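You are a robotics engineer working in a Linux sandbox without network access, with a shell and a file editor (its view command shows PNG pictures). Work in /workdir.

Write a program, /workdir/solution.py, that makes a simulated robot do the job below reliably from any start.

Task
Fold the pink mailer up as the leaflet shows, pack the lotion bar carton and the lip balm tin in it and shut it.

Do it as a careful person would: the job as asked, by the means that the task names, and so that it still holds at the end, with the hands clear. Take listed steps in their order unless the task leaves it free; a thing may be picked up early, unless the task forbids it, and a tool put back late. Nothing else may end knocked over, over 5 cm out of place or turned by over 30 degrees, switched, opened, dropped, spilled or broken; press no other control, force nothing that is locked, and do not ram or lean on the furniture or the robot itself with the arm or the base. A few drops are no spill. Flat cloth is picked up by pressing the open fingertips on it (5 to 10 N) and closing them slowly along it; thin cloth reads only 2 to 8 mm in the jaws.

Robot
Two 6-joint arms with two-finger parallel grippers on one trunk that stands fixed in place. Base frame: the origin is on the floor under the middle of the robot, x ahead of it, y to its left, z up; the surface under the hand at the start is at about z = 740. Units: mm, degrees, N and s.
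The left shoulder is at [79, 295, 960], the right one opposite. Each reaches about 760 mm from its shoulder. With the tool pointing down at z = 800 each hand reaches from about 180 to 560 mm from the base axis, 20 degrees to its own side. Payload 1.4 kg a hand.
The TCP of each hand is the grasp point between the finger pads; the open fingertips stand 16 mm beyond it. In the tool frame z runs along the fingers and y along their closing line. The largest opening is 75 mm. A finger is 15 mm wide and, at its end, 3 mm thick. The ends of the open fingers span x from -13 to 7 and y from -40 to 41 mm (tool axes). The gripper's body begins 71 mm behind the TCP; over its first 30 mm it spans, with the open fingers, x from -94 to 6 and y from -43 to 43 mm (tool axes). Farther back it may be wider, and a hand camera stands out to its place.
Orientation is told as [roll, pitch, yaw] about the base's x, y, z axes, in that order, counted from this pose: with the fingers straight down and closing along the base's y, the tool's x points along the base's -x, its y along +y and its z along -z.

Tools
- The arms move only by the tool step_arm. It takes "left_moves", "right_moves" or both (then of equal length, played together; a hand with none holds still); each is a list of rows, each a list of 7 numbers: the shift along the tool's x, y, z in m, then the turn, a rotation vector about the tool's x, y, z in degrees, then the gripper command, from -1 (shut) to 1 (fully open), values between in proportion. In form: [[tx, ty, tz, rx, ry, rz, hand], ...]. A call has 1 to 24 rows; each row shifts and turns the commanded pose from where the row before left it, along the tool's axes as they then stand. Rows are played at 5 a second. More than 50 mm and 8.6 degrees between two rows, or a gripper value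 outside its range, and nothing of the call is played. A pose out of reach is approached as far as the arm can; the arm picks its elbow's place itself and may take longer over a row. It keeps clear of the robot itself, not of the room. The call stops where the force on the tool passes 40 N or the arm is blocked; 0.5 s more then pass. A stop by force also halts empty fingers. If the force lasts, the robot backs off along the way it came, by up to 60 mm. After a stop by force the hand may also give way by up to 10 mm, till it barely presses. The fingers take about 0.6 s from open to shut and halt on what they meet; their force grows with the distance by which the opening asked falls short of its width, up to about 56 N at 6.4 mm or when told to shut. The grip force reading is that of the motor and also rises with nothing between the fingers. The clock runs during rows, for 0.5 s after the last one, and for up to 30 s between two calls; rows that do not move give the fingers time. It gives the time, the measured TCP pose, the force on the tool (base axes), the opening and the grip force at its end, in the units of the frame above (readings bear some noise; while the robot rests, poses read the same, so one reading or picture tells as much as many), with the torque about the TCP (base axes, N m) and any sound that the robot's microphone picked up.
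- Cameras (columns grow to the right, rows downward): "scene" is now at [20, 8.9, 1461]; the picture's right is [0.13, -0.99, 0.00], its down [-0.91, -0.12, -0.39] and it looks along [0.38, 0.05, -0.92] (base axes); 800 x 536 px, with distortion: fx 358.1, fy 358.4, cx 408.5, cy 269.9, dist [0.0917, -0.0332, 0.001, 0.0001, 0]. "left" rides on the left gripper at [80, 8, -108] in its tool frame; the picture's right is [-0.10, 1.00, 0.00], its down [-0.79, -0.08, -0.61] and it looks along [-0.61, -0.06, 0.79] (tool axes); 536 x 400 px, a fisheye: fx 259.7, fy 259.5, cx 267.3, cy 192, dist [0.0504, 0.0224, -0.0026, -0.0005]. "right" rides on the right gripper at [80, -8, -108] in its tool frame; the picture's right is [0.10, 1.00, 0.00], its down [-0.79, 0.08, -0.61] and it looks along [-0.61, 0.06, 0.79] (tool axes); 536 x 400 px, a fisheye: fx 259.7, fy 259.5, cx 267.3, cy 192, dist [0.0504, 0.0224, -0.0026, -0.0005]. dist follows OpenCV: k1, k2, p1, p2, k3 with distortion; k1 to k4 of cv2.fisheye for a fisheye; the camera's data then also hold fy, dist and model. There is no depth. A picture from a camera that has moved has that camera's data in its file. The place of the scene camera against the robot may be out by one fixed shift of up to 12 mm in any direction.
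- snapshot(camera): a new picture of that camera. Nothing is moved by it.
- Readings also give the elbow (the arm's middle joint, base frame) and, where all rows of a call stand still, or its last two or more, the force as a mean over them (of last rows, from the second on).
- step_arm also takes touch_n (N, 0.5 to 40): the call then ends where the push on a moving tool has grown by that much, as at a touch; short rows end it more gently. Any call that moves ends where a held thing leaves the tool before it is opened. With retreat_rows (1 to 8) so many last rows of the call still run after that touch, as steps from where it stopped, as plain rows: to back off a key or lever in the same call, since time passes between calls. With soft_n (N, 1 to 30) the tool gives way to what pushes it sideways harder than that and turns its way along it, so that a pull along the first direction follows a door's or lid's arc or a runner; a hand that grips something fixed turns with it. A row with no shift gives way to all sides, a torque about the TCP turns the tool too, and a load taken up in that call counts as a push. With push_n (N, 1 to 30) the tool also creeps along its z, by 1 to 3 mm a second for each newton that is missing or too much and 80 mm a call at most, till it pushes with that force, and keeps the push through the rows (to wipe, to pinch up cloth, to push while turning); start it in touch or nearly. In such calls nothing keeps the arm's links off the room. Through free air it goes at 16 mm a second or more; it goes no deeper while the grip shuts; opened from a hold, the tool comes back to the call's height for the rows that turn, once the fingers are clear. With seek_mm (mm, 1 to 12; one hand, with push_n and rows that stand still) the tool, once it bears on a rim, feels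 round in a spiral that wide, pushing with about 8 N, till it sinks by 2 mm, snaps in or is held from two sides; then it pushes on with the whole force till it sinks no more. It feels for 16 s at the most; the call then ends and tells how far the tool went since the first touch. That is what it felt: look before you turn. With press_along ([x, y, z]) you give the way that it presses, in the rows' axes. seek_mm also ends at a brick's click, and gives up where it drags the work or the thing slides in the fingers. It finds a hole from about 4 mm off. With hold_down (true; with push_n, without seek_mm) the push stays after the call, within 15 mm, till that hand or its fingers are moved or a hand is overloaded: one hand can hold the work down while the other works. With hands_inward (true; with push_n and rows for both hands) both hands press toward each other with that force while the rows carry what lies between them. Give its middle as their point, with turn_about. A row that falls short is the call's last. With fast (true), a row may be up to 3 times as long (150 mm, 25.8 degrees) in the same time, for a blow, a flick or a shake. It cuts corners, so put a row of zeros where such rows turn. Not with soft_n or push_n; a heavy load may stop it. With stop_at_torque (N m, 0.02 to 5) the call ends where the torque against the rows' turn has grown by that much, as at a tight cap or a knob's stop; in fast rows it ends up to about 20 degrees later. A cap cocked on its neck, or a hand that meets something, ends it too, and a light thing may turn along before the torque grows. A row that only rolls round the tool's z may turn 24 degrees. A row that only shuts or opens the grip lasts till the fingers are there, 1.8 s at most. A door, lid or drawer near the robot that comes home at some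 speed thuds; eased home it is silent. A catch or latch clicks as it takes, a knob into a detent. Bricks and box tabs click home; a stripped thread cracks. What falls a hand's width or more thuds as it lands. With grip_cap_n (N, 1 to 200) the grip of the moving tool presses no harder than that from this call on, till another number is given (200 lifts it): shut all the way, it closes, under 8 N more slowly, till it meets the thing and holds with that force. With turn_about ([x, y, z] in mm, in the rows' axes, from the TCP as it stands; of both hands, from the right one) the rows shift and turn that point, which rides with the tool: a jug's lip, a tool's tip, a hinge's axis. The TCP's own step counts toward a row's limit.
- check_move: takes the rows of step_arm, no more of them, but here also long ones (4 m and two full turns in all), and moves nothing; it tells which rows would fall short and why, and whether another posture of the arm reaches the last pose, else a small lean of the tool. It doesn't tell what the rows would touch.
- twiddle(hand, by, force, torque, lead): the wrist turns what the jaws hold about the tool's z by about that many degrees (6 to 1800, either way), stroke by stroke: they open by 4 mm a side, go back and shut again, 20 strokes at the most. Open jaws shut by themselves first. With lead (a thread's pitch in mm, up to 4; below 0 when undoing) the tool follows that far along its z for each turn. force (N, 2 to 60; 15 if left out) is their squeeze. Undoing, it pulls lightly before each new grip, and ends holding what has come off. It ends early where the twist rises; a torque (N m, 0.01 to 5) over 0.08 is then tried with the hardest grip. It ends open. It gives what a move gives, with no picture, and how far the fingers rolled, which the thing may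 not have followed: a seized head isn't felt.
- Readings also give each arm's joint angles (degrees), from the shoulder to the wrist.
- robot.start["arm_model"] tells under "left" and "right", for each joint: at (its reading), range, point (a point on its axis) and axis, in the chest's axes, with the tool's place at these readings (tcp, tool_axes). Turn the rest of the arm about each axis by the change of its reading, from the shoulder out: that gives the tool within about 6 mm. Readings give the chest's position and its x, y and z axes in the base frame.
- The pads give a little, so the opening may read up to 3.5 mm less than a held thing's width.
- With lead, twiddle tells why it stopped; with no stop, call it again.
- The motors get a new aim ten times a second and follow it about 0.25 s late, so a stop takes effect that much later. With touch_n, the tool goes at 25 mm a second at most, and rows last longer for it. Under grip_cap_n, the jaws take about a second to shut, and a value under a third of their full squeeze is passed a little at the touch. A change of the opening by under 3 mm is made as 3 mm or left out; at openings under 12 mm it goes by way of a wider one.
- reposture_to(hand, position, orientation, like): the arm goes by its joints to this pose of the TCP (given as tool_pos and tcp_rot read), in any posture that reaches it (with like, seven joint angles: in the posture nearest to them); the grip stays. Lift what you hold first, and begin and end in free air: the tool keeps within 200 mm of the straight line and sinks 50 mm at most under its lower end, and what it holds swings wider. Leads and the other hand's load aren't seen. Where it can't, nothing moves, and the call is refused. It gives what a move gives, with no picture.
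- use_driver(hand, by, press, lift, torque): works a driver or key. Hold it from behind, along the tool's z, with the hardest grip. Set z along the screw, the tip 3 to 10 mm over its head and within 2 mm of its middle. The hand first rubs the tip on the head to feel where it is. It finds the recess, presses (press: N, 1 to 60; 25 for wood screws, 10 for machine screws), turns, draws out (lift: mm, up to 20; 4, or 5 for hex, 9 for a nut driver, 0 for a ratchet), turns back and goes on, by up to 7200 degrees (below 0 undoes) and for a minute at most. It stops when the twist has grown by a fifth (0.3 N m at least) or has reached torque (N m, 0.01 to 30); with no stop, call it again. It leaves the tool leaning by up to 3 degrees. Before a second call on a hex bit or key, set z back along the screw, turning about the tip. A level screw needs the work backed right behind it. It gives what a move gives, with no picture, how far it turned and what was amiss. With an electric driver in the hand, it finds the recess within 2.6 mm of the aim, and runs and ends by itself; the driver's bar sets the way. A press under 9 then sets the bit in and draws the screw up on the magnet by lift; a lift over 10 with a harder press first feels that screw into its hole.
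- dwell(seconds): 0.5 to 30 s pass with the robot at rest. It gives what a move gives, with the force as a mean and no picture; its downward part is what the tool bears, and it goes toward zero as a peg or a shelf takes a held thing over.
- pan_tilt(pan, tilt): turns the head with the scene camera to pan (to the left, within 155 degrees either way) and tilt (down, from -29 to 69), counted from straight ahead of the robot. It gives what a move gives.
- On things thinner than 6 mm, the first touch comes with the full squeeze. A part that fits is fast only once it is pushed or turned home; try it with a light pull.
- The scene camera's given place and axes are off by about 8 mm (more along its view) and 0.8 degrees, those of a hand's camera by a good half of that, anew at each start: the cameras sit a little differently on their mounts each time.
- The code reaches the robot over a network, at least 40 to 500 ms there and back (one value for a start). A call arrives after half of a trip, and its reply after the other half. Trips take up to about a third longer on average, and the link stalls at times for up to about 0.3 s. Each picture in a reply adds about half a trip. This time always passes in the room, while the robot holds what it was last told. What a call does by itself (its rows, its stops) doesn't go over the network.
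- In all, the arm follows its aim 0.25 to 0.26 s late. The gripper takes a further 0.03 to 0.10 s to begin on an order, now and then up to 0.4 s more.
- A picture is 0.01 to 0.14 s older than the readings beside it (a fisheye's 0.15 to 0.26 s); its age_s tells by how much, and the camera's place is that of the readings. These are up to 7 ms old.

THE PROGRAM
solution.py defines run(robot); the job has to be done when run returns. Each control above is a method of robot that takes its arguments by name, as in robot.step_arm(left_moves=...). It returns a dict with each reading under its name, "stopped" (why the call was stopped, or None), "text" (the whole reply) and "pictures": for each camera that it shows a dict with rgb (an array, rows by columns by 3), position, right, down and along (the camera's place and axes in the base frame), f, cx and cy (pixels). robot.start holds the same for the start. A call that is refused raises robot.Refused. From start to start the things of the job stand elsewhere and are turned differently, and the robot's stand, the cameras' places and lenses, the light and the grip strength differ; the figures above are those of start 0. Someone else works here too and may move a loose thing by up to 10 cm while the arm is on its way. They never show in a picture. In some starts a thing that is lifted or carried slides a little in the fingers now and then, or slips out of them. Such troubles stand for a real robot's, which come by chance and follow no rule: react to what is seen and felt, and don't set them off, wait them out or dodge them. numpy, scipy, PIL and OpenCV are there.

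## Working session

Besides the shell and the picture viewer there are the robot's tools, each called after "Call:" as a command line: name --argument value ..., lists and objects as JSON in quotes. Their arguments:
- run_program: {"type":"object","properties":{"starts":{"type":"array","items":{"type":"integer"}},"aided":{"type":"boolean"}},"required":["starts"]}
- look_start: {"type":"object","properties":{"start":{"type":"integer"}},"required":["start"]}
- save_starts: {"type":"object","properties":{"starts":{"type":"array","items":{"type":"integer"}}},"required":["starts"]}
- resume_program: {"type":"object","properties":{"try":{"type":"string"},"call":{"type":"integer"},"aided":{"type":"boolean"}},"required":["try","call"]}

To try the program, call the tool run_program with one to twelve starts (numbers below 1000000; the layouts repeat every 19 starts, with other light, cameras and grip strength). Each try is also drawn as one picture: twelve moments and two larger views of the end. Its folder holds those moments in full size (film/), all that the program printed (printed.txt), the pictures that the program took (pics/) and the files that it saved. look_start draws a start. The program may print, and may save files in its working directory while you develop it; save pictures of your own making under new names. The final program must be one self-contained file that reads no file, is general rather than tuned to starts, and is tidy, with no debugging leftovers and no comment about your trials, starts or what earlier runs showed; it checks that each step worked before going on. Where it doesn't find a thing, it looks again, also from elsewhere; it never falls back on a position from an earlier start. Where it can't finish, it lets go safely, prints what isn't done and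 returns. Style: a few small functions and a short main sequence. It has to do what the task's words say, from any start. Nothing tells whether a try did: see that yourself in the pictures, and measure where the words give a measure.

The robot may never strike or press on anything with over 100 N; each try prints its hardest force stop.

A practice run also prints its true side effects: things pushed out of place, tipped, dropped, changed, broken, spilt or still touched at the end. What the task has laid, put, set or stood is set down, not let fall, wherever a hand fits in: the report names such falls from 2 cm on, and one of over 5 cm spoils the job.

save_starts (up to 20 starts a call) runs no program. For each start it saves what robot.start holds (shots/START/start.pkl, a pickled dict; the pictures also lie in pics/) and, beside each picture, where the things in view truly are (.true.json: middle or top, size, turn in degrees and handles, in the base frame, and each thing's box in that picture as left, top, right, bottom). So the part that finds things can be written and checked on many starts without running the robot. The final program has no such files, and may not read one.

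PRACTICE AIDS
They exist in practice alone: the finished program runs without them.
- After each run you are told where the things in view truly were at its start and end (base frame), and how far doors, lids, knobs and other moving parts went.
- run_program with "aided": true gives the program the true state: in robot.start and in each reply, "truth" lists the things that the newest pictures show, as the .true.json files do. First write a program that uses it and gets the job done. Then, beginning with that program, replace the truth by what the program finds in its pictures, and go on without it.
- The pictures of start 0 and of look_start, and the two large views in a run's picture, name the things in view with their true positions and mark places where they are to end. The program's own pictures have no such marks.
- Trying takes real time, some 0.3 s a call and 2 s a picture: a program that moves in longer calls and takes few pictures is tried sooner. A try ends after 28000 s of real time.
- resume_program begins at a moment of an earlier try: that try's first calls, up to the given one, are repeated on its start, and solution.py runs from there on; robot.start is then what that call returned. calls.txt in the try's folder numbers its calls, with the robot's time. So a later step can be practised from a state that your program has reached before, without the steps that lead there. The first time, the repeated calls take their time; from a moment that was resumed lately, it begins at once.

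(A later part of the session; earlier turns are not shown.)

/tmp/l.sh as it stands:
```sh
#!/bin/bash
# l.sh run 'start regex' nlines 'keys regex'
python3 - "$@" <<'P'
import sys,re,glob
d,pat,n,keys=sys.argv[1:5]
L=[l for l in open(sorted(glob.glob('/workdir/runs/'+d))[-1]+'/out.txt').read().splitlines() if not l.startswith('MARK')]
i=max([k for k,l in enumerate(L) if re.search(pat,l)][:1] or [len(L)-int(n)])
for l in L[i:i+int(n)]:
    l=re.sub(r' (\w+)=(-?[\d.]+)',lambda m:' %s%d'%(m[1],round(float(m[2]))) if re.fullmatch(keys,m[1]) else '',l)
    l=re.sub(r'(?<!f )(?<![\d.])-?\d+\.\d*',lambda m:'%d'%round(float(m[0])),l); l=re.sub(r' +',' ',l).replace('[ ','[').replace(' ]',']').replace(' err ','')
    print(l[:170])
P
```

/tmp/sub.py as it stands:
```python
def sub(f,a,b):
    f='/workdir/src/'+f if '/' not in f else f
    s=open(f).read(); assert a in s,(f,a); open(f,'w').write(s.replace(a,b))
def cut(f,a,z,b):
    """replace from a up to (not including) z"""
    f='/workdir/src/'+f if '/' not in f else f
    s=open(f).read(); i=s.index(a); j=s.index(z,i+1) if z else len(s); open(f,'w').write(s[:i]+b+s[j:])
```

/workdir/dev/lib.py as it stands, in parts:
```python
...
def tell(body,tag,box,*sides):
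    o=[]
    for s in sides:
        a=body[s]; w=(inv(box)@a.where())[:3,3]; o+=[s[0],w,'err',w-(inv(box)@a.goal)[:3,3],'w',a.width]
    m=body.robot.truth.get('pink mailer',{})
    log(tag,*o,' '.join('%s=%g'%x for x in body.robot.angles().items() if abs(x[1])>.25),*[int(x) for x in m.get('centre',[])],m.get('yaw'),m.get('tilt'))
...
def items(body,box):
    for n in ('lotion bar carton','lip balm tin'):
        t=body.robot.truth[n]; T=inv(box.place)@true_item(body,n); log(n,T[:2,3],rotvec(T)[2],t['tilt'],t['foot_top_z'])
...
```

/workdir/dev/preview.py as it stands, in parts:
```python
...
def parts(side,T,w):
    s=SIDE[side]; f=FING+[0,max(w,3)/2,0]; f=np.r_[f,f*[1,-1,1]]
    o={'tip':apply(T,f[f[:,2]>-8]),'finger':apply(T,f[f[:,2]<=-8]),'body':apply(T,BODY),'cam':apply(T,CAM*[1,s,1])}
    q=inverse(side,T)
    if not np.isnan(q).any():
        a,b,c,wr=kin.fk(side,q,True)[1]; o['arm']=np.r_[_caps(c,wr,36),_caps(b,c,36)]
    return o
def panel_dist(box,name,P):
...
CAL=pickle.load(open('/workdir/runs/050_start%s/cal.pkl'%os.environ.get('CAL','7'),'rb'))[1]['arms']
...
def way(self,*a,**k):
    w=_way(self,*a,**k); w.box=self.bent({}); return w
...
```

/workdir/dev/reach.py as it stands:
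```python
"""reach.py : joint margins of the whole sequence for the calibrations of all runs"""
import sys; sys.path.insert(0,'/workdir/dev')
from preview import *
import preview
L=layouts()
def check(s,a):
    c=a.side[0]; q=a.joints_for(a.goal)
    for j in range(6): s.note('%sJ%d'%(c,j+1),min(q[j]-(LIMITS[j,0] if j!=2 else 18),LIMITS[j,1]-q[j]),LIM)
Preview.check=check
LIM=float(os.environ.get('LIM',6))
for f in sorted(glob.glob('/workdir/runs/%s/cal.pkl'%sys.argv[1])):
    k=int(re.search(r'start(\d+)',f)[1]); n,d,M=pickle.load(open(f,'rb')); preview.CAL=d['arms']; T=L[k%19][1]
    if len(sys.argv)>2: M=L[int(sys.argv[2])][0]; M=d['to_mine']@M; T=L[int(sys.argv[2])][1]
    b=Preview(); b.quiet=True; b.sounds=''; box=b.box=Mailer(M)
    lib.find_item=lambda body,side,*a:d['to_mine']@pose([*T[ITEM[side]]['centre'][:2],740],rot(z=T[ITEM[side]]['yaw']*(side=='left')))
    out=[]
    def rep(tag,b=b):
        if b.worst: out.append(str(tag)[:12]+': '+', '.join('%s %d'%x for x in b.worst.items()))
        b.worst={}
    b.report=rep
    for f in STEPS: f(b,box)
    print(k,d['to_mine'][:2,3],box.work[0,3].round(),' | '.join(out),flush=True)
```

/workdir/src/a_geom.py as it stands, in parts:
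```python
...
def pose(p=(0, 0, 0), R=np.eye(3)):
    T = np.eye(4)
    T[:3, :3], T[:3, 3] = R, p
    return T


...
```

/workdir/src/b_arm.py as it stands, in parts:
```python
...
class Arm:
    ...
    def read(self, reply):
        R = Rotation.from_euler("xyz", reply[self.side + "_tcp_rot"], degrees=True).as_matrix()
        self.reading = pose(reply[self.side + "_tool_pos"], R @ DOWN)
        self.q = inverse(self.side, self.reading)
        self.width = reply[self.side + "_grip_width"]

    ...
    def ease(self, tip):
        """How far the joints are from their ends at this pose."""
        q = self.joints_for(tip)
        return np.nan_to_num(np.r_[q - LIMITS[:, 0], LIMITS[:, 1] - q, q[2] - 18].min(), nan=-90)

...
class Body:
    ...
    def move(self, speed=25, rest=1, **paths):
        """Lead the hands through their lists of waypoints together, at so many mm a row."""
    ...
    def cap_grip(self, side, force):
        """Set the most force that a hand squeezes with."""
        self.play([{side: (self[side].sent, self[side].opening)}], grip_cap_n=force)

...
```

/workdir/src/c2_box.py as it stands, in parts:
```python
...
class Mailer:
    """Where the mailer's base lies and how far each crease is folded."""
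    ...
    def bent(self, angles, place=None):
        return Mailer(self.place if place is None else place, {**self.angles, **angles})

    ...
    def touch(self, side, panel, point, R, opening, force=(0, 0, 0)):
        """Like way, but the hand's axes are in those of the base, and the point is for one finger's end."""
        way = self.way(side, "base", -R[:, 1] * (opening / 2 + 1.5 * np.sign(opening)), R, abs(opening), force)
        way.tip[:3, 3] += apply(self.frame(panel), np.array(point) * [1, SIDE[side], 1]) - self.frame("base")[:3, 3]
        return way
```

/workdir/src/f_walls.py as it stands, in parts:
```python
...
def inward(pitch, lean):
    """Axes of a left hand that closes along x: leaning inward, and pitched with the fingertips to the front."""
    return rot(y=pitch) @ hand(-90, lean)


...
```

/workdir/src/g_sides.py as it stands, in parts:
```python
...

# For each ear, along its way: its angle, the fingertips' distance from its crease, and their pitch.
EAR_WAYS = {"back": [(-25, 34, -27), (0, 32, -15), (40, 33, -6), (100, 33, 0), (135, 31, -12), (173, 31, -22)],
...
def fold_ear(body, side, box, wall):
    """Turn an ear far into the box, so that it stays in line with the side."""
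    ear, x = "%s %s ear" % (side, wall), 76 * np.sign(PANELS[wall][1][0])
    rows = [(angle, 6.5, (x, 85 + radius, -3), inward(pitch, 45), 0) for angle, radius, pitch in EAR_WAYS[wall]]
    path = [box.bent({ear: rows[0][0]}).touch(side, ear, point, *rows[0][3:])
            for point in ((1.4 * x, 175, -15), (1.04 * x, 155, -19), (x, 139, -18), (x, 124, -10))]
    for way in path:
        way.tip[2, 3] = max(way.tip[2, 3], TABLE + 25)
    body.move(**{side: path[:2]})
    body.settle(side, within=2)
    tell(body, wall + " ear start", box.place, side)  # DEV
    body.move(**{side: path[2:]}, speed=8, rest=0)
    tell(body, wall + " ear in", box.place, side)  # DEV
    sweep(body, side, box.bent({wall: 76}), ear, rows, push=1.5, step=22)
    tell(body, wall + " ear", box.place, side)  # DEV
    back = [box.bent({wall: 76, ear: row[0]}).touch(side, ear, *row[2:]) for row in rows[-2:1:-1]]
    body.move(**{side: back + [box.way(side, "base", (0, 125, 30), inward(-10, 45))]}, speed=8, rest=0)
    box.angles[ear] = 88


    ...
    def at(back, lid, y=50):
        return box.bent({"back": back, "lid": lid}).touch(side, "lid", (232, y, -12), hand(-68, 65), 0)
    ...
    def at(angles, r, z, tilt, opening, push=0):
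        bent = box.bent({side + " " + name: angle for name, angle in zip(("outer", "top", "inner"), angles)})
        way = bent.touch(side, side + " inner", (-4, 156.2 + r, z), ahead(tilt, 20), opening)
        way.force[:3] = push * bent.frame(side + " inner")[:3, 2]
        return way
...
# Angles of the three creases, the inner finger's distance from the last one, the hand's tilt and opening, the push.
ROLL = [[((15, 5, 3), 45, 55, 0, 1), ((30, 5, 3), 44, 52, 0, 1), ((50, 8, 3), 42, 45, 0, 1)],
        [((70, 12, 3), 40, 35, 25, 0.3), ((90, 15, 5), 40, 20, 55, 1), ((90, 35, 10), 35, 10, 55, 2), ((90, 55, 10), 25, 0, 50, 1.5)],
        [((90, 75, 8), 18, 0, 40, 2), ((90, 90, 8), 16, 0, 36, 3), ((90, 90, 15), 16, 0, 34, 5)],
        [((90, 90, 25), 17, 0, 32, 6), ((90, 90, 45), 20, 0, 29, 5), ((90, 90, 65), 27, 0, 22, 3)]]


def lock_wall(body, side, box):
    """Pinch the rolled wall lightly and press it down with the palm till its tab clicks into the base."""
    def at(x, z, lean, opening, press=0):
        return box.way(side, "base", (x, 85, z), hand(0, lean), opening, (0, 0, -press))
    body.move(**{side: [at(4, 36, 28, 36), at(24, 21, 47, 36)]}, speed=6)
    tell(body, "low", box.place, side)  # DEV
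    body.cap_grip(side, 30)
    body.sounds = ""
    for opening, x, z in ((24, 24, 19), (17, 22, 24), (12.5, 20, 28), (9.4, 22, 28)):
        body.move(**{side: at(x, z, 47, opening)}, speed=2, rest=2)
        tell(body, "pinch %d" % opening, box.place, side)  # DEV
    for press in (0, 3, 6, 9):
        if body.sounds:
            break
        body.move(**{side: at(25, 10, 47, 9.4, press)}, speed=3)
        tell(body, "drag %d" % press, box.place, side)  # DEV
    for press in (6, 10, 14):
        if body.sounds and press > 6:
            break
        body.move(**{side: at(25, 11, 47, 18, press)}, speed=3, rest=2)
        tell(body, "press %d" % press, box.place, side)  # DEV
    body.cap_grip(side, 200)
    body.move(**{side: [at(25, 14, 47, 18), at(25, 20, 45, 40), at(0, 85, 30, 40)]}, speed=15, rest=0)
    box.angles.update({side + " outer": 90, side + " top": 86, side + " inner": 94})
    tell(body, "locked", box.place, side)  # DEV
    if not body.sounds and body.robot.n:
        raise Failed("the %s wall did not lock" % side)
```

```bash
cd /workdir; cat dev/sheet.py; cat dev/preview.py | head -70; ls runs/078_start23 | tr '\n' ' '
```

```text
"""sheet.py RUN [pattern] [cols]: contact sheet of saved views"""
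import sys; sys.path.insert(0,'/workdir/dev')
from lib import *
import re
d=glob.glob('/workdir/runs/%s*'%sys.argv[1])[0]; pat=sys.argv[2] if len(sys.argv)>2 else ''; cols=int(sys.argv[3]) if len(sys.argv)>3 else 4
o=[]; W,H=(400,300) if cols>3 else (536,400)
for f in sorted(glob.glob(d+'/v*.pkl')):
    if not re.search(pat,os.path.basename(f)): continue
    data,cam,box,*_=pickle.load(open(f,'rb')); im=data['rgb']
    if 'scene' in f:
        x,y=View(data,cam).project(apply(box,[20,0,40]) if box is not None else [400,0,780]).astype(int); im=im[max(0,y-90):y+90,x-120:x+120]
    im=cv2.resize(im,(W,H),interpolation=cv2.INTER_CUBIC); cv2.putText(im,os.path.basename(f)[1:-4],(3,14),0,.5,(0,0,255),1); o.append(im)
while len(o)%cols: o.append(o[0]*0)
cv2.imwrite('/tmp/a.png',np.vstack([np.hstack(o[i:i+cols]) for i in range(0,len(o),cols)])[...,::-1])
"""offline kinematic preview with clearance report"""
import sys; sys.path.insert(0,'/workdir/dev')
import lib, kin
from lib import *
from scipy.spatial import cKDTree
SEC=np.array([(16,-3,7,2.5),(0,-19,6.5,5),(-20,-43,6.5,12),(-45,-75,6.5,27),(-62,-94,6.5,30),(-71,-94,6.5,30)],float)
def _finger():
    P=[]
    for z in np.r_[np.arange(16,-20,-3.),np.arange(-20,-72,-5.)]:
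        a,b,t=[np.interp(-z,-SEC[:,0],SEC[:,i]) for i in (1,2,3)]
        for x in np.linspace(a,b,int((b-a)/4)+2):
            tt=2.5+(t-2.5)*min(1,(x-a)/(b-a)*2+.3)
            P+=[(x,0,z),(x,tt,z)]
        P+=[(b,y,z) for y in np.arange(0,t,4)]
    return np.array(P)
def _box(lo,hi,d=5):
    g=np.stack(np.meshgrid(*[np.linspace(a,b,int((b-a)/d)+2) for a,b in zip(lo,hi)],indexing='ij'),-1).reshape(-1,3)
    return g[((abs(g-lo)<1e-6)|(abs(g-hi)<1e-6)).any(1)]
def _caps(a,b,r):
    a,b=np.array(a,float),np.array(b,float); d=unit(b-a); u=unit(np.cross(d,[.3,.5,.8])); v=np.cross(d,u); L=norm(b-a)
    return np.array([a+d*t+(u*np.cos(p)+v*np.sin(p))*np.sqrt(max(0,r*r-(t-np.clip(t,0,L))**2)) for t in np.arange(-r+2,L+r,10) for p in np.arange(0,6.28,.35)])
FING=_finger(); BODY=np.r_[_box([-94,-48,-101],[6,48,-71]),_caps([-44,0,-110],[-44,0,-166],33)]
CAM=np.r_[_box([64,-8,-124],[96,24,-92]),_box([6,0,-108],[66,16,-95])]
def parts(side,T,w):
    s=SIDE[side]; f=FING+[0,max(w,3)/2,0]; f=np.r_[f,f*[1,-1,1]]
    o={'tip':apply(T,f[f[:,2]>-8]),'finger':apply(T,f[f[:,2]<=-8]),'body':apply(T,BODY),'cam':apply(T,CAM*[1,s,1])}
    q=inverse(side,T)
    if not np.isnan(q).any():
        a,b,c,wr=kin.fk(side,q,True)[1]; o['arm']=np.r_[_caps(c,wr,36),_caps(b,c,36)]
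    return o
def panel_dist(box,name,P):
    L=apply(inv(box.frame(name)),P); o=np.array(PANELS[name][2],float)
    m=(abs(L[:,2])<40)&(L[:,:2]>o.min(0)-40).all(1)&(L[:,:2]<o.max(0)+40).all(1)
    if not m.any(): return 40
    L=L[m]; e=np.roll(o,-1,0)-o; r=L[:,None,:2]-o; t=np.clip((r*e).sum(-1)/(e*e).sum(-1),0,1); d=norm(r-t[...,None]*e,axis=-1).min(1)
    ins=(((o[:,1]>L[:,1:2])!=(np.roll(o,-1,0)[:,1]>L[:,1:2]))&(r[...,0]<e[:,0]*r[...,1]/(e[:,1]+1e-9))).sum(1)%2==1
    dist=np.where(ins,abs(L[:,2]),np.hypot(d,L[:,2]))-1.5
    cut=ins&(abs(L[:,2])<1.0)
    return -d[cut].max() if cut.any() else dist.min()
CAL=pickle.load(open('/workdir/runs/050_start%s/cal.pkl'%os.environ.get('CAL','7'),'rb'))[1]['arms']
class Fake:
    Refused=Exception; n=0; k=0; truth={}; seen=set()
    def __init__(s): s.start=pickle.load(open('/workdir/shots/3/start.pkl','rb'))
    def angles(s): return {}
class Preview(Body):
    def __init__(s):
        super().__init__(Fake()); s.box=None; s.worst={}; s.frames=[]; s.reply={'time':0}; s.quiet=False; s.total={}
        for side,a in s.arms.items():
            a.errors=CAL[side].errors.copy() if CAL else a.errors*0; a.goal=parked(side)@pose(TIP); a.sent=parked(side); a.q=a.joints_for(a.goal); a.cmd=a.sent
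            def row(tip,force,opening,trim=0,a=a):
                try: a.cmd=Arm.row(a,tip,force,opening,trim)
                except Failed: s.note(a.side[0]+' REACH',-99,0); a.goal,a.force,a.opening=tip,force,opening; return a.cmd
                if np.isnan(a.cmd).any(): a.way=np.zeros(6); a.cmd=tip@pose(-TIP)
                s.check(a); return a.cmd
            a.row=row; a.where=lambda a=a:a.goal
        PV[0]=s
    def note(s,k,v,lim):
        if v<lim: s.worst[k]=min(s.worst.get(k,99),v)
    def check(s,a):
        c=a.side[0]; o=s[OTHER[a.side]]; q=a.joints_for(a.goal); qc=q+a.give(q,a.force)
        for j in range(6): s.note('%s J%d'%(c,j+1),min(min(q[j],qc[j])-(LIMITS[j,0] if j!=2 else 20),LIMITS[j,1]-max(q[j],qc[j])),10)
        P=parts(a.side,a.goal@pose(-TIP),a.opening); C=np.concatenate(list(parts(a.side,a.cmd,a.opening).values())); A=np.concatenate(list(P.values()))
        for k in ('finger','body','cam'): s.note(c+' '+k+'/table',P[k][:,2].min()-TABLE,30 if k=='cam' else 10)
        for tag,X in (('',A),('*',C)): s.note(c+' plate'+tag,np.hypot(np.maximum(X[:,0]-158,0),np.maximum(abs(X[:,2]-883)-10,0)).min(),35)
        for tag,X,T in (('',A,o.goal@pose(-TIP)),('*',C,o.cmd)):
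            s.note('hands'+tag,cKDTree(X[::2]).query(np.concatenate(list(parts(o.side,T,o.opening).values()))[::2],distance_upper_bound=70)[0].min(),55)
        s.note('far',-A[A[:,2]<1000,0].max() if (A[:,2]<1000).any() else 0,-570)
        if s.box is not None:
            for arm in (a,o):
                PP=P if arm is a else parts(o.side,o.goal@pose(-TIP),o.opening)
back.pkl broken.pkl cal.pkl calls.txt carried.pkl film film.png front.pkl held.pkl leftearhold.pkl leftears.pkl leftheld.pkl leftrolled.pkl leftwall.pkl lidup.pkl lifted.pkl out.txt pics printed.txt rightearhold.pkl rightears.pkl rightheld.pkl rightrolled.pkl room.pkl solution.py survey_left.pkl survey_right.pkl taken.pkl v001_flat_scene.pkl v002_itemleft_scene.pkl v003_itemright_scene.pkl v004_room_scene.pkl v005_held_scene.pkl v006_lifted_scene.pkl v007_lifted_right.pkl v008_taken_scene.pkl v009_carried_scene.pkl v010_back_scene.pkl v011_back_left.pkl v012_broken_scene.pkl v013_broken_right.pkl v014_broken_left.pkl v015_front_scene.pkl v016_front_left.pkl v017_front_right.pkl v018_leftearhold_scene.pkl v019_leftearhold_left.pkl v020_leftears_scene.pkl v021_leftears_left.pkl v022_leftears_right.pkl v023_rightearhold_scene.pkl v024_rightearhold_right.pkl v025_rightears_scene.pkl v026_rightears_left.pkl v027_rightears_right.pkl v028_leftheld_scene.pkl v029_leftheld_left.pkl v030_lidup_scene.pkl v031_lidup_left.pkl v032_leftrolled_scene.pkl v033_leftwall_scene.pkl v034_leftwall_left.pkl v035_leftwall_right.pkl v036_rightheld_scene.pkl v037_rightheld_right.pkl v038_rightrolled_scene.pkl 
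```

```bash
cd /workdir; cat /tmp/e5.py; sed -n 70,119p dev/preview.py | cut -c1-220; grep -h "back ear in\|earhold " runs/07[678]*/out.txt | grep -v MARK | sed -E 's/ [LR](fe|o|t|i|w)=[-0-9.]+//g' | cut -c1-120 | paste - - | awk '{$1=$1};1' | sed -E 's/\[[0-9., -]+\] -[0-9.]+ [0-9] back/ back/' | cut -c1-150 | tail -28
```

```text
import sys; sys.path.insert(0,'/workdir/dev')
from preview import *
import preview
n,d,(B,_)=pickle.load(open('runs/075_start22/front.pkl','rb')); preview.CAL=d['arms']
b=Preview(); box=b.box=B.bent(dict(back=78,front=78,lid=-10),WORK); step_back(b,box); b.worst={}
def rep(body,tag,*a):
    body.worst={k:v for k,v in body.worst.items() if "tip/" not in k or "wing" in k}; body.report(tag)
lib.tell=rep
fold_ears(b,'left',box)
box.angles.update(front=70,back=74); print()
fold_ears(b,'right',box)
                PP=P if arm is a else parts(o.side,o.goal@pose(-TIP),o.opening)
                for k,X in PP.items():
                    for n in PANELS: s.note('%s %s/%s'%(arm.side[0],k,n),panel_dist(s.box,n,X),{'tip':-1,'finger':-.5}.get(k,8))
    def play(s,aims,**k):
        for side in aims[0]:
            a=s[side]; q=a.joints_for(a.goal); a.sent=a.cmd; a.width=max(a.opening,3)
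            if not np.isnan(q).any(): a.q=q
    def settle(s,*a,**k): pass
    def cap_grip(s,*a,**k): pass
    def report(s,tag):
        if not s.quiet: print('%-14s'%str(tag),', '.join('%s %d'%x for x in s.worst.items()))
        for k,v in s.worst.items(): s.total[k]=min(v,s.total.get(k,99))
        s.worst={}; s.frames.append((str(tag),s.box,{k:(a.goal,a.opening) for k,a in s.arms.items()}))
    def draw(s,pat='',views=((-140,30),),cols=4,path='/tmp/p.png'):
        import re; from scipy.spatial import ConvexHull
        o=[]
        for tag,box,hands in s.frames:
            if not re.search(pat,tag): continue
            for az,el in views:
                im=np.full((300,400,3),255,np.uint8); V=np.array([[-sin(az),cos(az),0],[cos(az)*sin(el),sin(az)*sin(el),-cos(el)],[cos(az)*cos(el),sin(az)*cos(el),sin(el)]]); c=box.place[:3,3]+[0,0,80]
                P=[];C=[]
                for n,(_,_,ol) in PANELS.items():
                    ol=np.array(ol,float); m=np.zeros((600,600),np.uint8); cv2.fillPoly(m,[np.int32(ol+300)],1); cv2.polylines(m,[np.int32(ol+300)],True,2); y,x=np.nonzero(m)
                    F=box.frame(n); P.append(apply(F,np.c_[x-300,y-300,0*x])); C.append(np.where(m[y,x][:,None]==2,[90,0,0],np.array([255,170,190])*(.65+.35*abs(F[:3,2]@[.3,.5,.81]))))
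                for side,(T,w) in hands.items():
                    for k,X in parts(side,T@pose(-TIP),w).items():
                        for d in ((0,0),(1.2,0),(0,1.2),(1.2,1.2)): P.append(X+V[0]*d[0]+V[1]*d[1]); C.append(np.tile({'tip':[255,0,0],'finger':[0,0,0],'body':[90,90,160],'cam':[0,150,0],'arm':[170,170,170]}[k],(len(X),1
                P=(np.concatenate(P)-c)@V.T; C=np.concatenate(C); i=np.argsort(P[:,2]); u=np.int32(P[i,:2]*.8+[200,150]); m=(u>=0).all(1)&(u<[400,300]).all(1); im[u[m,1],u[m,0]]=C[i][m]
                cv2.putText(im,tag,(3,14),0,.5,(0,0,255),1); o.append(im)
        while len(o)%cols: o.append(o[0]*0)
        cv2.imwrite(path,np.vstack([np.hstack(o[i:i+cols]) for i in range(0,len(o),cols)])[...,::-1])
PV=[None]
_way=Mailer.way
def way(self,*a,**k):
    w=_way(self,*a,**k); w.box=self.bent({}); return w
Mailer.way=way
_tow=Way.toward
def toward(self,other,t):
    b=getattr(other,'box',None); s=PV[0]
    if b is not None:
        if not hasattr(self,'box'): self.box=s.box or b
        a=self.box; s.box=Mailer(between(a.place,b.place,t),{k:a.angles[k]*(1-t)+b.angles[k]*t for k in a.angles})
    return _tow(self,other,t)
Way.toward=toward

def _tell(body,tag,*a):
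    if not tag.startswith(' '): body.report(tag)
lib.tell=_tell; lib.shot=lambda *a,**k:None; lib.mark=lambda *a,**k:None
lib.see=lambda body,box,tag,*a:body.report(tag)
lib.watch=lambda body,box,tag,*a:body.report(tag)
leftearhold F=83.5 B=85.9 lid=-11.6 Rbe=-25 [422.0, -2.0, 741.0] -89.0 0 rightearhold F=83.7 B=75.7 lid=-11.1 Lbe=91.8 [429.0, -5.0, 741.0] -94.0 0
leftearhold F=82.7 B=83.4 lid=-8.9 Rbe=-21.5 [420.0, 10.0, 741.0] -89.0 0 rightearhold F=82.9 B=74 lid=-8.5 Lbe=92.3 [430.0, 5.0, 741.0] -96.0 0
leftearhold F=82.2 B=85.3 lid=-10.3 Rbe=-24.9 [384.0, 13.0, 741.0] -90.0 0 rightearhold F=82.3 B=75.5 lid=-10.1 Lbe=88.7 [390.0, 10.0, 741.0] -94.0 0
leftearhold F=82.9 B=85.4 lid=-9.9 Rbe=-23.3 [411.0, 9.0, 741.0] -90.0 0 rightearhold F=66.7 B=74.6 lid=-7.9 Lbe=-21.7 [413.0, 7.0, 741.0] -91.0 0
leftearhold F=84.1 B=84.7 lid=-9.2 Rbe=-25.2 [390.0, 6.0, 741.0] -90.0 0 rightearhold F=84.2 B=75.7 lid=-8.6 Lbe=86.1 [395.0, 1.0, 741.0] -93.0 0
leftearhold F=85.5 B=84.3 lid=-9.6 Rbe=-22 [436.0, -8.0, 741.0] -89.0 0 rightearhold F=85.6 B=74 lid=-9.1 Lbe=93.3 [442.0, -12.0, 741.0] -92.0 0
leftearhold F=84.1 B=83.7 lid=-9 Rbe=-24.1 [419.0, -2.0, 741.0] -89.0 0 rightearhold F=84.3 B=75.6 lid=-8.5 Lbe=92.3 [430.0, -9.0, 741.0] -97.0 0
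leftearhold F=84 B=83 lid=-9.5 Rbe=-27.8 [425.0, -12.0, 741.0] -91.0 0 rightearhold F=84.1 B=77.1 lid=-8.6 Lbe=91.4 [437.0, -15.0, 741.0] -98.0 0
leftearhold F=85.1 B=89.5 lid=-14.3 Rbe=-28.4  back ear in l [ 91. 124.9 32.1] err [11.8 9.7 6.4] w 0.0 F=85.1 B=90.2 Lbe=-26.7 Rbe=-28.4 432 3 741 -8
leftearhold F=85.2 B=88 lid=-11 Rbe=-22  back ear in l [ 92.9 123.8 29.3] err [13.1 8.5 4.3] w 0.0 F=85.2 B=88.5 lid=-11 Lbe=-20.3 Rbe=-22 412 -10 741
leftearhold F=83.7 B=87.9 lid=-13.9 Rbe=-22.9  back ear in l [ 92. 121.5 31.9] err [12.2 6.2 6.9] w 0.0 F=83.7 B=88.3 Lbe=-20.8 Rbe=-22.9 434 -4 741 -
leftearhold F=83.2 B=88.4 lid=-15.2 Rbe=-24.2  back ear in l [ 91.4 124.1 31.9] err [11.8 8.8 6.8] w 0.0 F=83.2 B=89.2 lid=-15.2 Lbe=-21.4 Rbe=-24.2 3
rightearhold F=68.3 B=75.1 lid=-17.5 Lbe=94.2  back ear in r [ 96.2 -126.7 29.5] err [ 11.9 -11.5 4.5] w 0.0 F=68.3 B=80.8 lid=-17.5 Lbe=94.2 Rbe=-25.
leftearhold F=84.7 B=89.2 lid=-14.3 Rbe=-26.8  back ear in l [ 90.6 125.7 32. ] err [11.3 10.4 6.5] w 0.0 F=84.7 B=90.6 lid=-14.3 Lbe=-24.9 Rbe=-26.8 
leftearhold F=83.6 B=89 lid=-14.9 Rbe=-26.8  back ear in l [ 91.2 124.4 33.3] err [11.8 9.1 7.9] w 0.0 F=83.6 B=89.3 Lbe=-25.5 Rbe=-26.8 433 -16 741 -
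rightearhold F=67.9 B=76.4 lid=-17.9 Lbe=99.3  back ear in r [ 94.8 -126.7 30.4] err [ 10.9 -11.5 5.4] w 0.0 F=67.9 B=83.1 lid=-17.9 Lbe=99.3 Rbe=-28.
leftearhold F=81 B=86.1 lid=-13.2 Rbe=-27.9  back ear in l [ 88.5 133.2 23. ] err [ 9.8 17.1 -2. ] w 0.0 F=81 B=86 Lbe=-26 Rbe=-27.9 432 3 741 -90.0 0
rightearhold F=67.5 B=76.9 lid=-14.3 Lbe=101.1  back ear in r [ 94.3 -133.6 25.7] err [ 12.3 -17.5 0.7] w 0.0 F=67.5 B=82.1 Lbe=101.1 Rbe=-28.9 432 3 
leftearhold F=81.4 B=85.4 lid=-12.7 Rbe=-23.2  back ear in l [ 92.8 135.6 27.5] err [13.8 19.4 2.5] w 0.0 F=81.4 B=83 Lbe=-23.2 Rbe=-23.2 428 -6 741 -
rightearhold F=67.5 B=74.6 lid=-13.9 Lbe=92.6  back ear in r [ 92.3 -123.4 29.1] err [ 9.6 -7.2 4.1] w 0.0 F=67.5 B=76.8 Lbe=92.6 Rbe=-22.6 428 -7 741
leftearhold F=81.5 B=86.1 lid=-15.2 Rbe=-27.9  back ear in l [ 88.4 136.6 26. ] err [ 9.6 20.5 1. ] w 0.0 F=81.5 B=86.1 lid=-14.6 Lbe=-27.9 Rbe=-27.9 
rightearhold F=65.1 B=85.5 lid=-14.8 Lbe=-23.8  back ear in r [ 89.1 -136.8 24.7] err [ 10.2 -20.6 -0.3] w 0.0 F=65.1 B=85.4 lid=-15.3 Lbe=-23.8 Rbe=-
leftearhold F=80.8 B=86.7 lid=-15.2 Rbe=-21  back ear in l [ 86.6 121.3 28.3] err [8.1 5.1 3.3] w 0.0 F=80.8 B=83.6 lid=-15.3 Lbe=-17.5 Rbe=-21 420 10
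rightearhold F=66.6 B=73.3 lid=-15.4 Lbe=91.5  back ear in r [ 92.3 -125.1 28. ] err [ 9.3 -9. 3. ] w 0.0 F=66.6 B=77.3 lid=-15.4 Lbe=91.5 Rbe=-20.5 4
leftearhold F=79.1 B=86.9 lid=-15.6 Rbe=-24  back ear in l [ 87.7 134.2 23.4] err [ 9.3 18.1 -1.6] w 0.0 F=79.1 B=87.3 Lbe=-21 Rbe=-24 401 0 741 -90.0
rightearhold F=68.3 B=75 lid=-16.6 Lbe=93.8  back ear in r [ 91.9 -132.3 24.8] err [ 9.3 -16.1 -0.2] w 0.0 F=68.3 B=84 lid=-16.6 Lbe=93.8 Rbe=-29.3 40
leftearhold F=82.3 B=85.5 lid=-17.4 Rbe=-20.4  back ear in l [ 88.4 135.6 27.6] err [ 9.4 19.5 2.6] w 0.0 F=82.3 B=85.3 Lbe=-20.4 Rbe=-20.4 435 -17 74
rightearhold F=67.1 B=72.8 lid=-16.3 Lbe=91.5  back ear in r [ 90.4 -121.7 28.8] err [ 7.1 -5.6 3.8] w 0.0 F=67.1 B=75.2 lid=-16.3 Lbe=91.5 Rbe=-19.7 
```

```bash
cd /workdir; cat > /tmp/e6.py <<'E'
import sys; sys.path.insert(0,'/workdir/dev')
from preview import *
def clear(box,T,w=0,side='left'):
    P=parts(side,T@pose(-TIP),w); o={}
    for k,X in P.items():
        for n in PANELS:
            d=panel_dist(box,n,X)
            if d<8: o[k+'/'+n]=round(d)
    return o
if __name__=='__main__':
  box=Mailer(WORK).bent({'back':86,'front':82,'lid':-15,'left back ear':-25})
  for p in ((100,141,26),(92,126,26),(88,136,26),(88,121,28),(79,116,25)):
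    for pitch,lean in ((-27,45),(-15,45),(-10,60),(-20,60),(0,65)):
      T=box.way('left','base',p,inward(pitch,lean)).tip
      print(p,pitch,lean,clear(box,T),round(Arm.ease(CAL['left'],T)))
E
python3 /tmp/e6.py; /tmp/l.sh 078_start34 '^leftearhold' 14 'F|B|lid|L.e|Lw'
```

```text
(100, 141, 26) -27 45 {'finger/left wing': 0} 41
(100, 141, 26) -15 45 {'finger/left wing': -1} 41
(100, 141, 26) -10 60 {} 27
(100, 141, 26) -20 60 {} 28
(100, 141, 26) 0 65 {} 22
(92, 126, 26) -27 45 {'tip/left back ear': 0, 'finger/left back ear': 6, 'finger/left wing': -6} 43
(92, 126, 26) -15 45 {'tip/left back ear': 4, 'finger/left back ear': 7, 'finger/left wing': -13} 44
(92, 126, 26) -10 60 {'tip/left back ear': 7, 'finger/left wing': 6} 28
(92, 126, 26) -20 60 {'tip/left back ear': 4, 'finger/left wing': 6} 29
(92, 126, 26) 0 65 {} 22
(88, 136, 26) -27 45 {'tip/left back ear': 2, 'finger/left wing': 4} 42
(88, 136, 26) -15 45 {'tip/left back ear': 4, 'finger/left wing': -5} 42
(88, 136, 26) -10 60 {} 27
(88, 136, 26) -20 60 {'tip/left back ear': 7} 28
(88, 136, 26) 0 65 {} 22
(88, 121, 28) -27 45 {'tip/left back ear': 0, 'finger/left back ear': 5, 'finger/left wing': -7} 44
(88, 121, 28) -15 45 {'tip/left back ear': 1, 'finger/left back ear': 5, 'finger/left wing': -20, 'body/left wing': 7} 45
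(88, 121, 28) -10 60 {'tip/left back ear': 3, 'finger/left wing': 1} 28
(88, 121, 28) -20 60 {'tip/left back ear': 0, 'finger/left back ear': 7, 'finger/left wing': 2} 29
(88, 121, 28) 0 65 {'tip/left back ear': 5} 22
(79, 116, 25) -27 45 {'tip/left back ear': -14, 'finger/left back ear': 3, 'finger/left wing': -2} 45
(79, 116, 25) -15 45 {'tip/left back ear': -10, 'finger/left back ear': 2, 'finger/left wing': -19, 'body/left wing': 3} 46
(79, 116, 25) -10 60 {'tip/left back ear': -7, 'finger/left back ear': 3, 'finger/left wing': -1} 28
(79, 116, 25) -20 60 {'tip/left back ear': -11, 'finger/left back ear': 3, 'finger/left wing': 3} 29
(79, 116, 25) 0 65 {'tip/left back ear': -5, 'finger/left back ear': 5, 'finger/left wing': 3} 22
leftearhold F82 B86 lid-17 Lfe-6 [435, -17, 741] -93 0
back ear start l [99 142 25][-1 1 0] w 0 F82 B85 Lbe-20 435 -17 741 -93 0
back ear in l [88 136 28][9 20 3] w 0 F82 B85 Lbe-20 Lw8 435 -17 741 -93 0
 sweep -3 -15 f 1.5 l [86 128 -10][10 11 -7] w 0 F82 B85 Lbe-6 435 -17 741 -93 0
 sweep 6 6 f 2.3 l [82 125 -3][6 7 0] w 0 F82 B85 Lfe-6 Lbe15 435 -17 741 -93 0
 sweep 28 33 f 2.3 l [77 121 0][1 4 3] w 0 F82 B85 Lfe-6 Lbe41 435 -17 741 -93 0
 sweep 55 53 f 2.0 l [77 120 -4][1 2 -1] w 0 F82 B85 Lfe-6 Lbe60 435 -17 741 -93 0
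 sweep 75 75 f 2.1 l [78 119 -3][2 1 0] w 0 F82 B85 Lfe-6 Lbe84 435 -17 741 -93 0
 sweep 97 100 f 2.1 l [79 119 -1][3 1 2] w 0 F82 B77 Lfe-6 Lbe109 435 -17 741 -93 0
 sweep 122 126 f 1.9 l [80 117 -1][4 0 2] w 0 F82 B73 lid-16 Lfe-6 Lbe129 435 -17 741 -93 0
 sweep 148 148 f 1.6 l [78 114 -3][2 -2 0] w 0 F82 B73 lid-16 Lfe-6 Lbe148 435 -17 741 -93 0
 sweep 170 168 f 1.6 l [76 113 -4][0 -3 -1] w 0 F82 B73 lid-16 Lfe-6 Lbe168 435 -17 741 -93 0
 sweep 173 171 f 1.7 l [76 113 -4][0 -3 -1] w 0 F82 B73 lid-16 Lfe-6 Lbe172 435 -17 741 -93 0
back ear l [51 58 27][0 3 1] w 0 F82 B73 lid-16 Lfe-6 Lbe172 435 -17 741 -93 0
```

```bash
cd /workdir; cat > /tmp/e7.py <<'E'
import sys; sys.path.insert(0,'/workdir/dev')
from preview import *
def cl(angle,pt,R):
    o={}
    for B in (74,87):
        box=Mailer(WORK).bent({'back':B,'front':78,'lid':-15,'left back ear':angle,'left front ear':-5})
        T=box.touch('left','left back ear',pt,R,0).tip; T[2,3]=max(T[2,3],TABLE+25)
        P=parts('left',T@pose(-TIP),0); A=np.concatenate([P[k] for k in ('tip','finger','body','cam')])
        for n in ('left wing','left back ear','left front ear','back','front'):
            o[n.replace('left ','')]=min(o.get(n.replace('left ',''),99),round(panel_dist(box,n,A)))
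        o['table']=round(min(P[k][:,2].min() for k in ('finger','body','cam'))-TABLE); o['ease']=round(CAL['left'].ease(T))
    return o
for angle,pt in ((-25,(80,150,-20)),(-25,(76,122,-14)),(0,(76,118,-3)),(40,(76,118,-3)),(70,(76,118,-3)),(100,(76,118,-3))):
    for pitch,lean,roll in ((-20,48,-35),(-20,48,35),(-10,48,35),(-10,50,20),(0,45,20),(-5,45,0)):
        print(angle,pt[1],(pitch,lean,roll),cl(angle,pt,inward(pitch,lean)@rot(z=-roll)))
E
python3 /tmp/e7.py
```

```text
-25 150 (-20, 48, -35) {'wing': 11, 'back ear': 6, 'front ear': 40, 'back': 40, 'front': 40, 'table': 35, 'ease': 6}
-25 150 (-20, 48, 35) {'wing': 3, 'back ear': 16, 'front ear': 40, 'back': 40, 'front': 40, 'table': 20, 'ease': 41}
-25 150 (-10, 48, 35) {'wing': 8, 'back ear': 17, 'front ear': 40, 'back': 40, 'front': 40, 'table': 26, 'ease': 40}
-25 150 (-10, 50, 20) {'wing': 1, 'back ear': 16, 'front ear': 40, 'back': 40, 'front': 40, 'table': 21, 'ease': 38}
-25 150 (0, 45, 20) {'wing': 1, 'back ear': 17, 'front ear': 40, 'back': 40, 'front': 40, 'table': 36, 'ease': 39}
-25 150 (-5, 45, 0) {'wing': -4, 'back ear': 14, 'front ear': 40, 'back': 40, 'front': 40, 'table': 37, 'ease': 42}
-25 122 (-20, 48, -35) {'wing': 6, 'back ear': -17, 'front ear': 45, 'back': 25, 'front': 40, 'table': 32, 'ease': 10}
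-25 122 (-20, 48, 35) {'wing': -15, 'back ear': -10, 'front ear': 40, 'back': 30, 'front': 40, 'table': 18, 'ease': 43}
-25 122 (-10, 48, 35) {'wing': -18, 'back ear': -9, 'front ear': 40, 'back': 32, 'front': 40, 'table': 24, 'ease': 41}
-25 122 (-10, 50, 20) {'wing': -16, 'back ear': -9, 'front ear': 40, 'back': 29, 'front': 40, 'table': 19, 'ease': 39}
-25 122 (0, 45, 20) {'wing': -24, 'back ear': -7, 'front ear': 40, 'back': 30, 'front': 40, 'table': 33, 'ease': 42}
-25 122 (-5, 45, 0) {'wing': -25, 'back ear': -8, 'front ear': 40, 'back': 23, 'front': 40, 'table': 34, 'ease': 44}
0 118 (-20, 48, -35) {'wing': 26, 'back ear': -20, 'front ear': 41, 'back': 27, 'front': 40, 'table': 33, 'ease': 10}
0 118 (-20, 48, 35) {'wing': -4, 'back ear': -20, 'front ear': 40, 'back': 27, 'front': 40, 'table': 19, 'ease': 43}
0 118 (-10, 48, 35) {'wing': -14, 'back ear': -20, 'front ear': 40, 'back': 27, 'front': 40, 'table': 25, 'ease': 41}
0 118 (-10, 50, 20) {'wing': -6, 'back ear': -19, 'front ear': 40, 'back': 28, 'front': 40, 'table': 20, 'ease': 39}
0 118 (0, 45, 20) {'wing': -18, 'back ear': -20, 'front ear': 40, 'back': 27, 'front': 40, 'table': 34, 'ease': 42}
0 118 (-5, 45, 0) {'wing': -10, 'back ear': -19, 'front ear': 40, 'back': 27, 'front': 40, 'table': 35, 'ease': 44}
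40 118 (-20, 48, -35) {'wing': 36, 'back ear': -18, 'front ear': 36, 'back': 29, 'front': 46, 'table': 34, 'ease': 12}
40 118 (-20, 48, 35) {'wing': 8, 'back ear': -18, 'front ear': 40, 'back': 28, 'front': 40, 'table': 20, 'ease': 44}
40 118 (-10, 48, 35) {'wing': -11, 'back ear': -18, 'front ear': 40, 'back': 28, 'front': 40, 'table': 26, 'ease': 41}
40 118 (-10, 50, 20) {'wing': 4, 'back ear': -18, 'front ear': 40, 'back': 27, 'front': 40, 'table': 21, 'ease': 40}
40 118 (0, 45, 20) {'wing': -20, 'back ear': -18, 'front ear': 40, 'back': 24, 'front': 40, 'table': 35, 'ease': 43}
40 118 (-5, 45, 0) {'wing': 4, 'back ear': -18, 'front ear': 40, 'back': 27, 'front': 40, 'table': 36, 'ease': 44}
70 118 (-20, 48, -35) {'wing': 36, 'back ear': -17, 'front ear': 24, 'back': 27, 'front': 32, 'table': 35, 'ease': 15}
70 118 (-20, 48, 35) {'wing': 9, 'back ear': -17, 'front ear': 48, 'back': 26, 'front': 40, 'table': 20, 'ease': 45}
70 118 (-10, 48, 35) {'wing': 1, 'back ear': -18, 'front ear': 40, 'back': 22, 'front': 40, 'table': 26, 'ease': 42}
70 118 (-10, 50, 20) {'wing': 2, 'back ear': -18, 'front ear': 40, 'back': 26, 'front': 40, 'table': 21, 'ease': 40}
70 118 (0, 45, 20) {'wing': -12, 'back ear': -19, 'front ear': 40, 'back': 18, 'front': 40, 'table': 36, 'ease': 43}
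70 118 (-5, 45, 0) {'wing': 9, 'back ear': -20, 'front ear': 40, 'back': 27, 'front': 40, 'table': 37, 'ease': 45}
100 118 (-20, 48, -35) {'wing': 34, 'back ear': -16, 'front ear': 17, 'back': 25, 'front': 22, 'table': 35, 'ease': 19}
100 118 (-20, 48, 35) {'wing': 7, 'back ear': -20, 'front ear': 39, 'back': 24, 'front': 55, 'table': 20, 'ease': 46}
100 118 (-10, 48, 35) {'wing': -6, 'back ear': -21, 'front ear': 40, 'back': 16, 'front': 40, 'table': 26, 'ease': 43}
100 118 (-10, 50, 20) {'wing': 3, 'back ear': -20, 'front ear': 40, 'back': 22, 'front': 40, 'table': 21, 'ease': 41}
100 118 (0, 45, 20) {'wing': -15, 'back ear': -21, 'front ear': 40, 'back': 14, 'front': 40, 'table': 36, 'ease': 44}
100 118 (-5, 45, 0) {'wing': 6, 'back ear': -17, 'front ear': 40, 'back': 25, 'front': 40, 'table': 37, 'ease': 46}
```

```bash
cd /workdir; cat > /tmp/e7.py <<'E'
import sys; sys.path.insert(0,'/workdir/dev')
from preview import *
import itertools
def cl(R):
    o={'wing':99,'ear':99,'table':99,'ease':99}
    for B in (74,87):
        box=Mailer(WORK).bent({'back':B,'front':78,'lid':-15,'left back ear':-27})
        for k,pt in enumerate(((84,140,-44),(84,121,-44),(80,121,-22),(77,120,-5))):
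            T=box.touch('left','back',pt,R,0).tip; T[2,3]=TABLE+26
            P=parts('left',T@pose(-TIP),0); A=np.concatenate([P[k] for k in ('tip','finger','body','cam')])
            o['wing']=min(o['wing'],round(panel_dist(box,'left wing',A)))
            if k<2: o['ear']=min(o['ear'],round(panel_dist(box,'left back ear',A)))
            o['table']=min(o['table'],round(min(P[k][:,2].min() for k in ('finger','body','cam'))-TABLE)); o['ease']=min(o['ease'],round(CAL['left'].ease(T)))
    return o
res=[]
for pitch,lean,roll in itertools.product((-35,-25,-15,-5),(48,53,58,63),(0,12,24,36)):
    o=cl(inward(pitch,lean)@rot(z=roll)); res.append((min(o['wing'],o['ear'],o['table']-18,o['ease']-10),(pitch,lean,roll),o))
for r in sorted(res,key=lambda r:-r[0])[:12]: print(r)
E
python3 /tmp/e7.py
```

```text
(0, (-25, 53, 12), {'wing': 0, 'ear': 0, 'table': 22, 'ease': 27})
(0, (-15, 53, 24), {'wing': 0, 'ear': 1, 'table': 28, 'ease': 15})
(-1, (-35, 63, 24), {'wing': 24, 'ear': -1, 'table': 17, 'ease': 11})
(-1, (-25, 58, 24), {'wing': 11, 'ear': -1, 'table': 22, 'ease': 13})
(-1, (-15, 53, 12), {'wing': -1, 'ear': 4, 'table': 20, 'ease': 27})
(-2, (-35, 48, 0), {'wing': -2, 'ear': -1, 'table': 23, 'ease': 40})
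(-2, (-35, 48, 12), {'wing': 2, 'ear': -2, 'table': 31, 'ease': 28})
(-2, (-25, 53, 24), {'wing': 4, 'ear': -2, 'table': 31, 'ease': 15})
(-2, (-15, 58, 24), {'wing': 5, 'ear': 1, 'table': 16, 'ease': 13})
(-3, (-35, 58, 12), {'wing': 13, 'ear': -2, 'table': 15, 'ease': 25})
(-3, (-35, 58, 24), {'wing': 18, 'ear': -3, 'table': 23, 'ease': 13})
(-3, (-25, 48, 24), {'wing': 0, 'ear': -3, 'table': 32, 'ease': 16})
```

```bash
cd /workdir; sed -i 's/(84,140,-44),(84,121,-44),(80,121,-22)/(84,146,-56),(84,121,-56),(80,121,-30)/; s/TABLE+26/TABLE+30/; s/(-35,-25,-15,-5),(48,53,58,63),(0,12,24,36)/(-38,-32,-26,-20),(54,57,60),(14,19,24)/' /tmp/e7.py; python3 /tmp/e7.py
```

```text
(5, (-32, 57, 19), {'wing': 7, 'ear': 5, 'table': 27, 'ease': 17})
(4, (-38, 57, 14), {'wing': 8, 'ear': 4, 'table': 24, 'ease': 22})
(4, (-32, 57, 14), {'wing': 4, 'ear': 7, 'table': 22, 'ease': 22})
(3, (-38, 54, 14), {'wing': 5, 'ear': 3, 'table': 30, 'ease': 23})
(3, (-32, 54, 19), {'wing': 3, 'ear': 5, 'table': 33, 'ease': 18})
(3, (-32, 54, 24), {'wing': 5, 'ear': 3, 'table': 33, 'ease': 13})
(3, (-32, 60, 19), {'wing': 11, 'ear': 6, 'table': 21, 'ease': 16})
(2, (-38, 54, 19), {'wing': 7, 'ear': 2, 'table': 31, 'ease': 18})
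(2, (-38, 57, 19), {'wing': 11, 'ear': 2, 'table': 27, 'ease': 17})
(2, (-38, 60, 19), {'wing': 14, 'ear': 2, 'table': 24, 'ease': 16})
(2, (-32, 57, 24), {'wing': 9, 'ear': 3, 'table': 31, 'ease': 12})
(2, (-26, 54, 24), {'wing': 2, 'ear': 7, 'table': 34, 'ease': 13})
```

```bash
cd /workdir; cat > /tmp/ed.py <<'E'
exec(open('/tmp/sub.py').read())
f='src/g_sides.py'
cut(f,"# For each ear, along","    body.move(**{side: path[:2]})",'''# For each ear, along its way: its angle, the fingertips' distance from its crease, the hand's pitch, lean and roll.
EAR_WAYS = {"back": [(-25, 37, -30, 58, 18), (0, 35, -22, 56, 16), (40, 33, -10, 50, 8), (100, 33, 0, 45, 0),
                     (135, 31, -12, 45, 0), (173, 31, -22, 45, 0)],
            "front": [(-10, 32, -25, 45, 0), (20, 33, -22, 45, 0), (50, 35, -15, 45, 0), (100, 34, 0, 45, 0),
                      (135, 31, 6, 45, 0), (176, 31, 14, 45, 0)]}


def fold_ear(body, side, box, wall):
    """Turn an ear far into the box, so that it stays in line with the side."""
    ear, (x, gap) = "%s %s ear" % (side, wall), {"back": (76, 54), "front": (-76, 32)}[wall]
    rows = [(angle, 6.5, (x, 85 + radius, -3), inward(pitch, lean) @ rot(z=roll), 0)
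            for angle, radius, pitch, lean, roll in EAR_WAYS[wall]]
    path = [box.touch(side, wall, point, *rows[0][3:])
            for point in ((1.5 * x, 175, -0.8 * gap), (x, 152, -gap), (x, 122, -gap), (x, 121, -0.55 * gap))]
    for way in path:
        way.tip[2, 3] = max(way.tip[2, 3], TABLE + 29)
''')
cut(f,"ROLL = [[","\n\ndef lock_wall",'''ROLL = [[((15, 5, 3), 45, 55, 0, 1), ((30, 5, 3), 44, 52, 0, 1), ((50, 8, 3), 42, 45, 0, 1)],
        [((70, 12, 3), 40, 40, 15, 0.3), ((90, 15, 5), 40, 35, 45, 1), ((90, 35, 10), 35, 33, 55, 1.5), ((90, 55, 10), 25, 33, 55, 1)],
        [((90, 70, 8), 20, 32, 36, 1.5), ((90, 90, 8), 17, 27, 28, 3), ((90, 90, 15), 17, 24, 27, 5)],
        [((90, 90, 25), 17, 21, 26, 6), ((90, 90, 45), 20, 14, 25, 5)],
        [((90, 90, 60), 27, 4, 25, 3)]]
''')
cut(f,"    body.move(**{side: [at(4, 36, 28, 36)","    body.cap_grip(side, 200)",'''    body.move(**{side: [at(4, 36, 28, 30), at(24, 21, 47, 30)]}, speed=6)
    tell(body, "low", box.place, side)  # DEV
    body.cap_grip(side, 30)
    body.sounds = ""
    for opening, x, z in ((24, 24, 19), (17, 22, 24), (13, 20, 28)):
        body.move(**{side: at(x, z, 47, opening)}, speed=2, rest=2)
        tell(body, "pinch %d" % opening, box.place, side)  # DEV
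    for press, opening in ((4, 9.4), (7, 8.5), (10, 7), (13, 5)):
        body.move(**{side: at(25, 11, 47, 13.5, press)}, speed=3, rest=2)
        tell(body, "press %d" % press, box.place, side)  # DEV
        if body.sounds:
            break
        body.move(**{side: at(25, 11, 47, opening, press)}, rest=4)
        tell(body, "squeeze %d" % opening, box.place, side)  # DEV
''')
E
python3 /tmp/ed.py; cat /tmp/sub.py; python3 dev/reach.py '076*' | tail -12; python3 dev/sheet.py 078_start27 'v0(0[5-9]|1|2[0-8])' 5
```

```text
def sub(f,a,b):
    f='/workdir/src/'+f if '/' not in f else f
    s=open(f).read(); assert a in s,(f,a); open(f,'w').write(s.replace(a,b))
def cut(f,a,z,b):
    """replace from a up to (not including) z"""
    f='/workdir/src/'+f if '/' not in f else f
    s=open(f).read(); i=s.index(a); j=s.index(z,i+1) if z else len(s); open(f,'w').write(s[:i]+b+s[j:])
19 [-8.8 -1.3] 423.0 
20 [5.47 2.93] 423.0 
21 [-2.84 10.02] 423.0 back ear sta: rJ6 5
23 [-9.97  8.  ] 423.0 
24 [-3.64  6.84] 436.0 
25 [-2.91 -3.88] 423.0 
26 [ 29.63 -10.54] 445.0 
27 [  7.19 -10.2 ] 445.0 back ear sta: lJ6 4
28 [22.85  1.45] 423.0 
31 [-16.88  11.84] 423.0 
33 [0.78 2.02] 423.0 
34 [-6.13 11.62] 423.0 broken: rJ4 5 | astride: rJ4 3
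```

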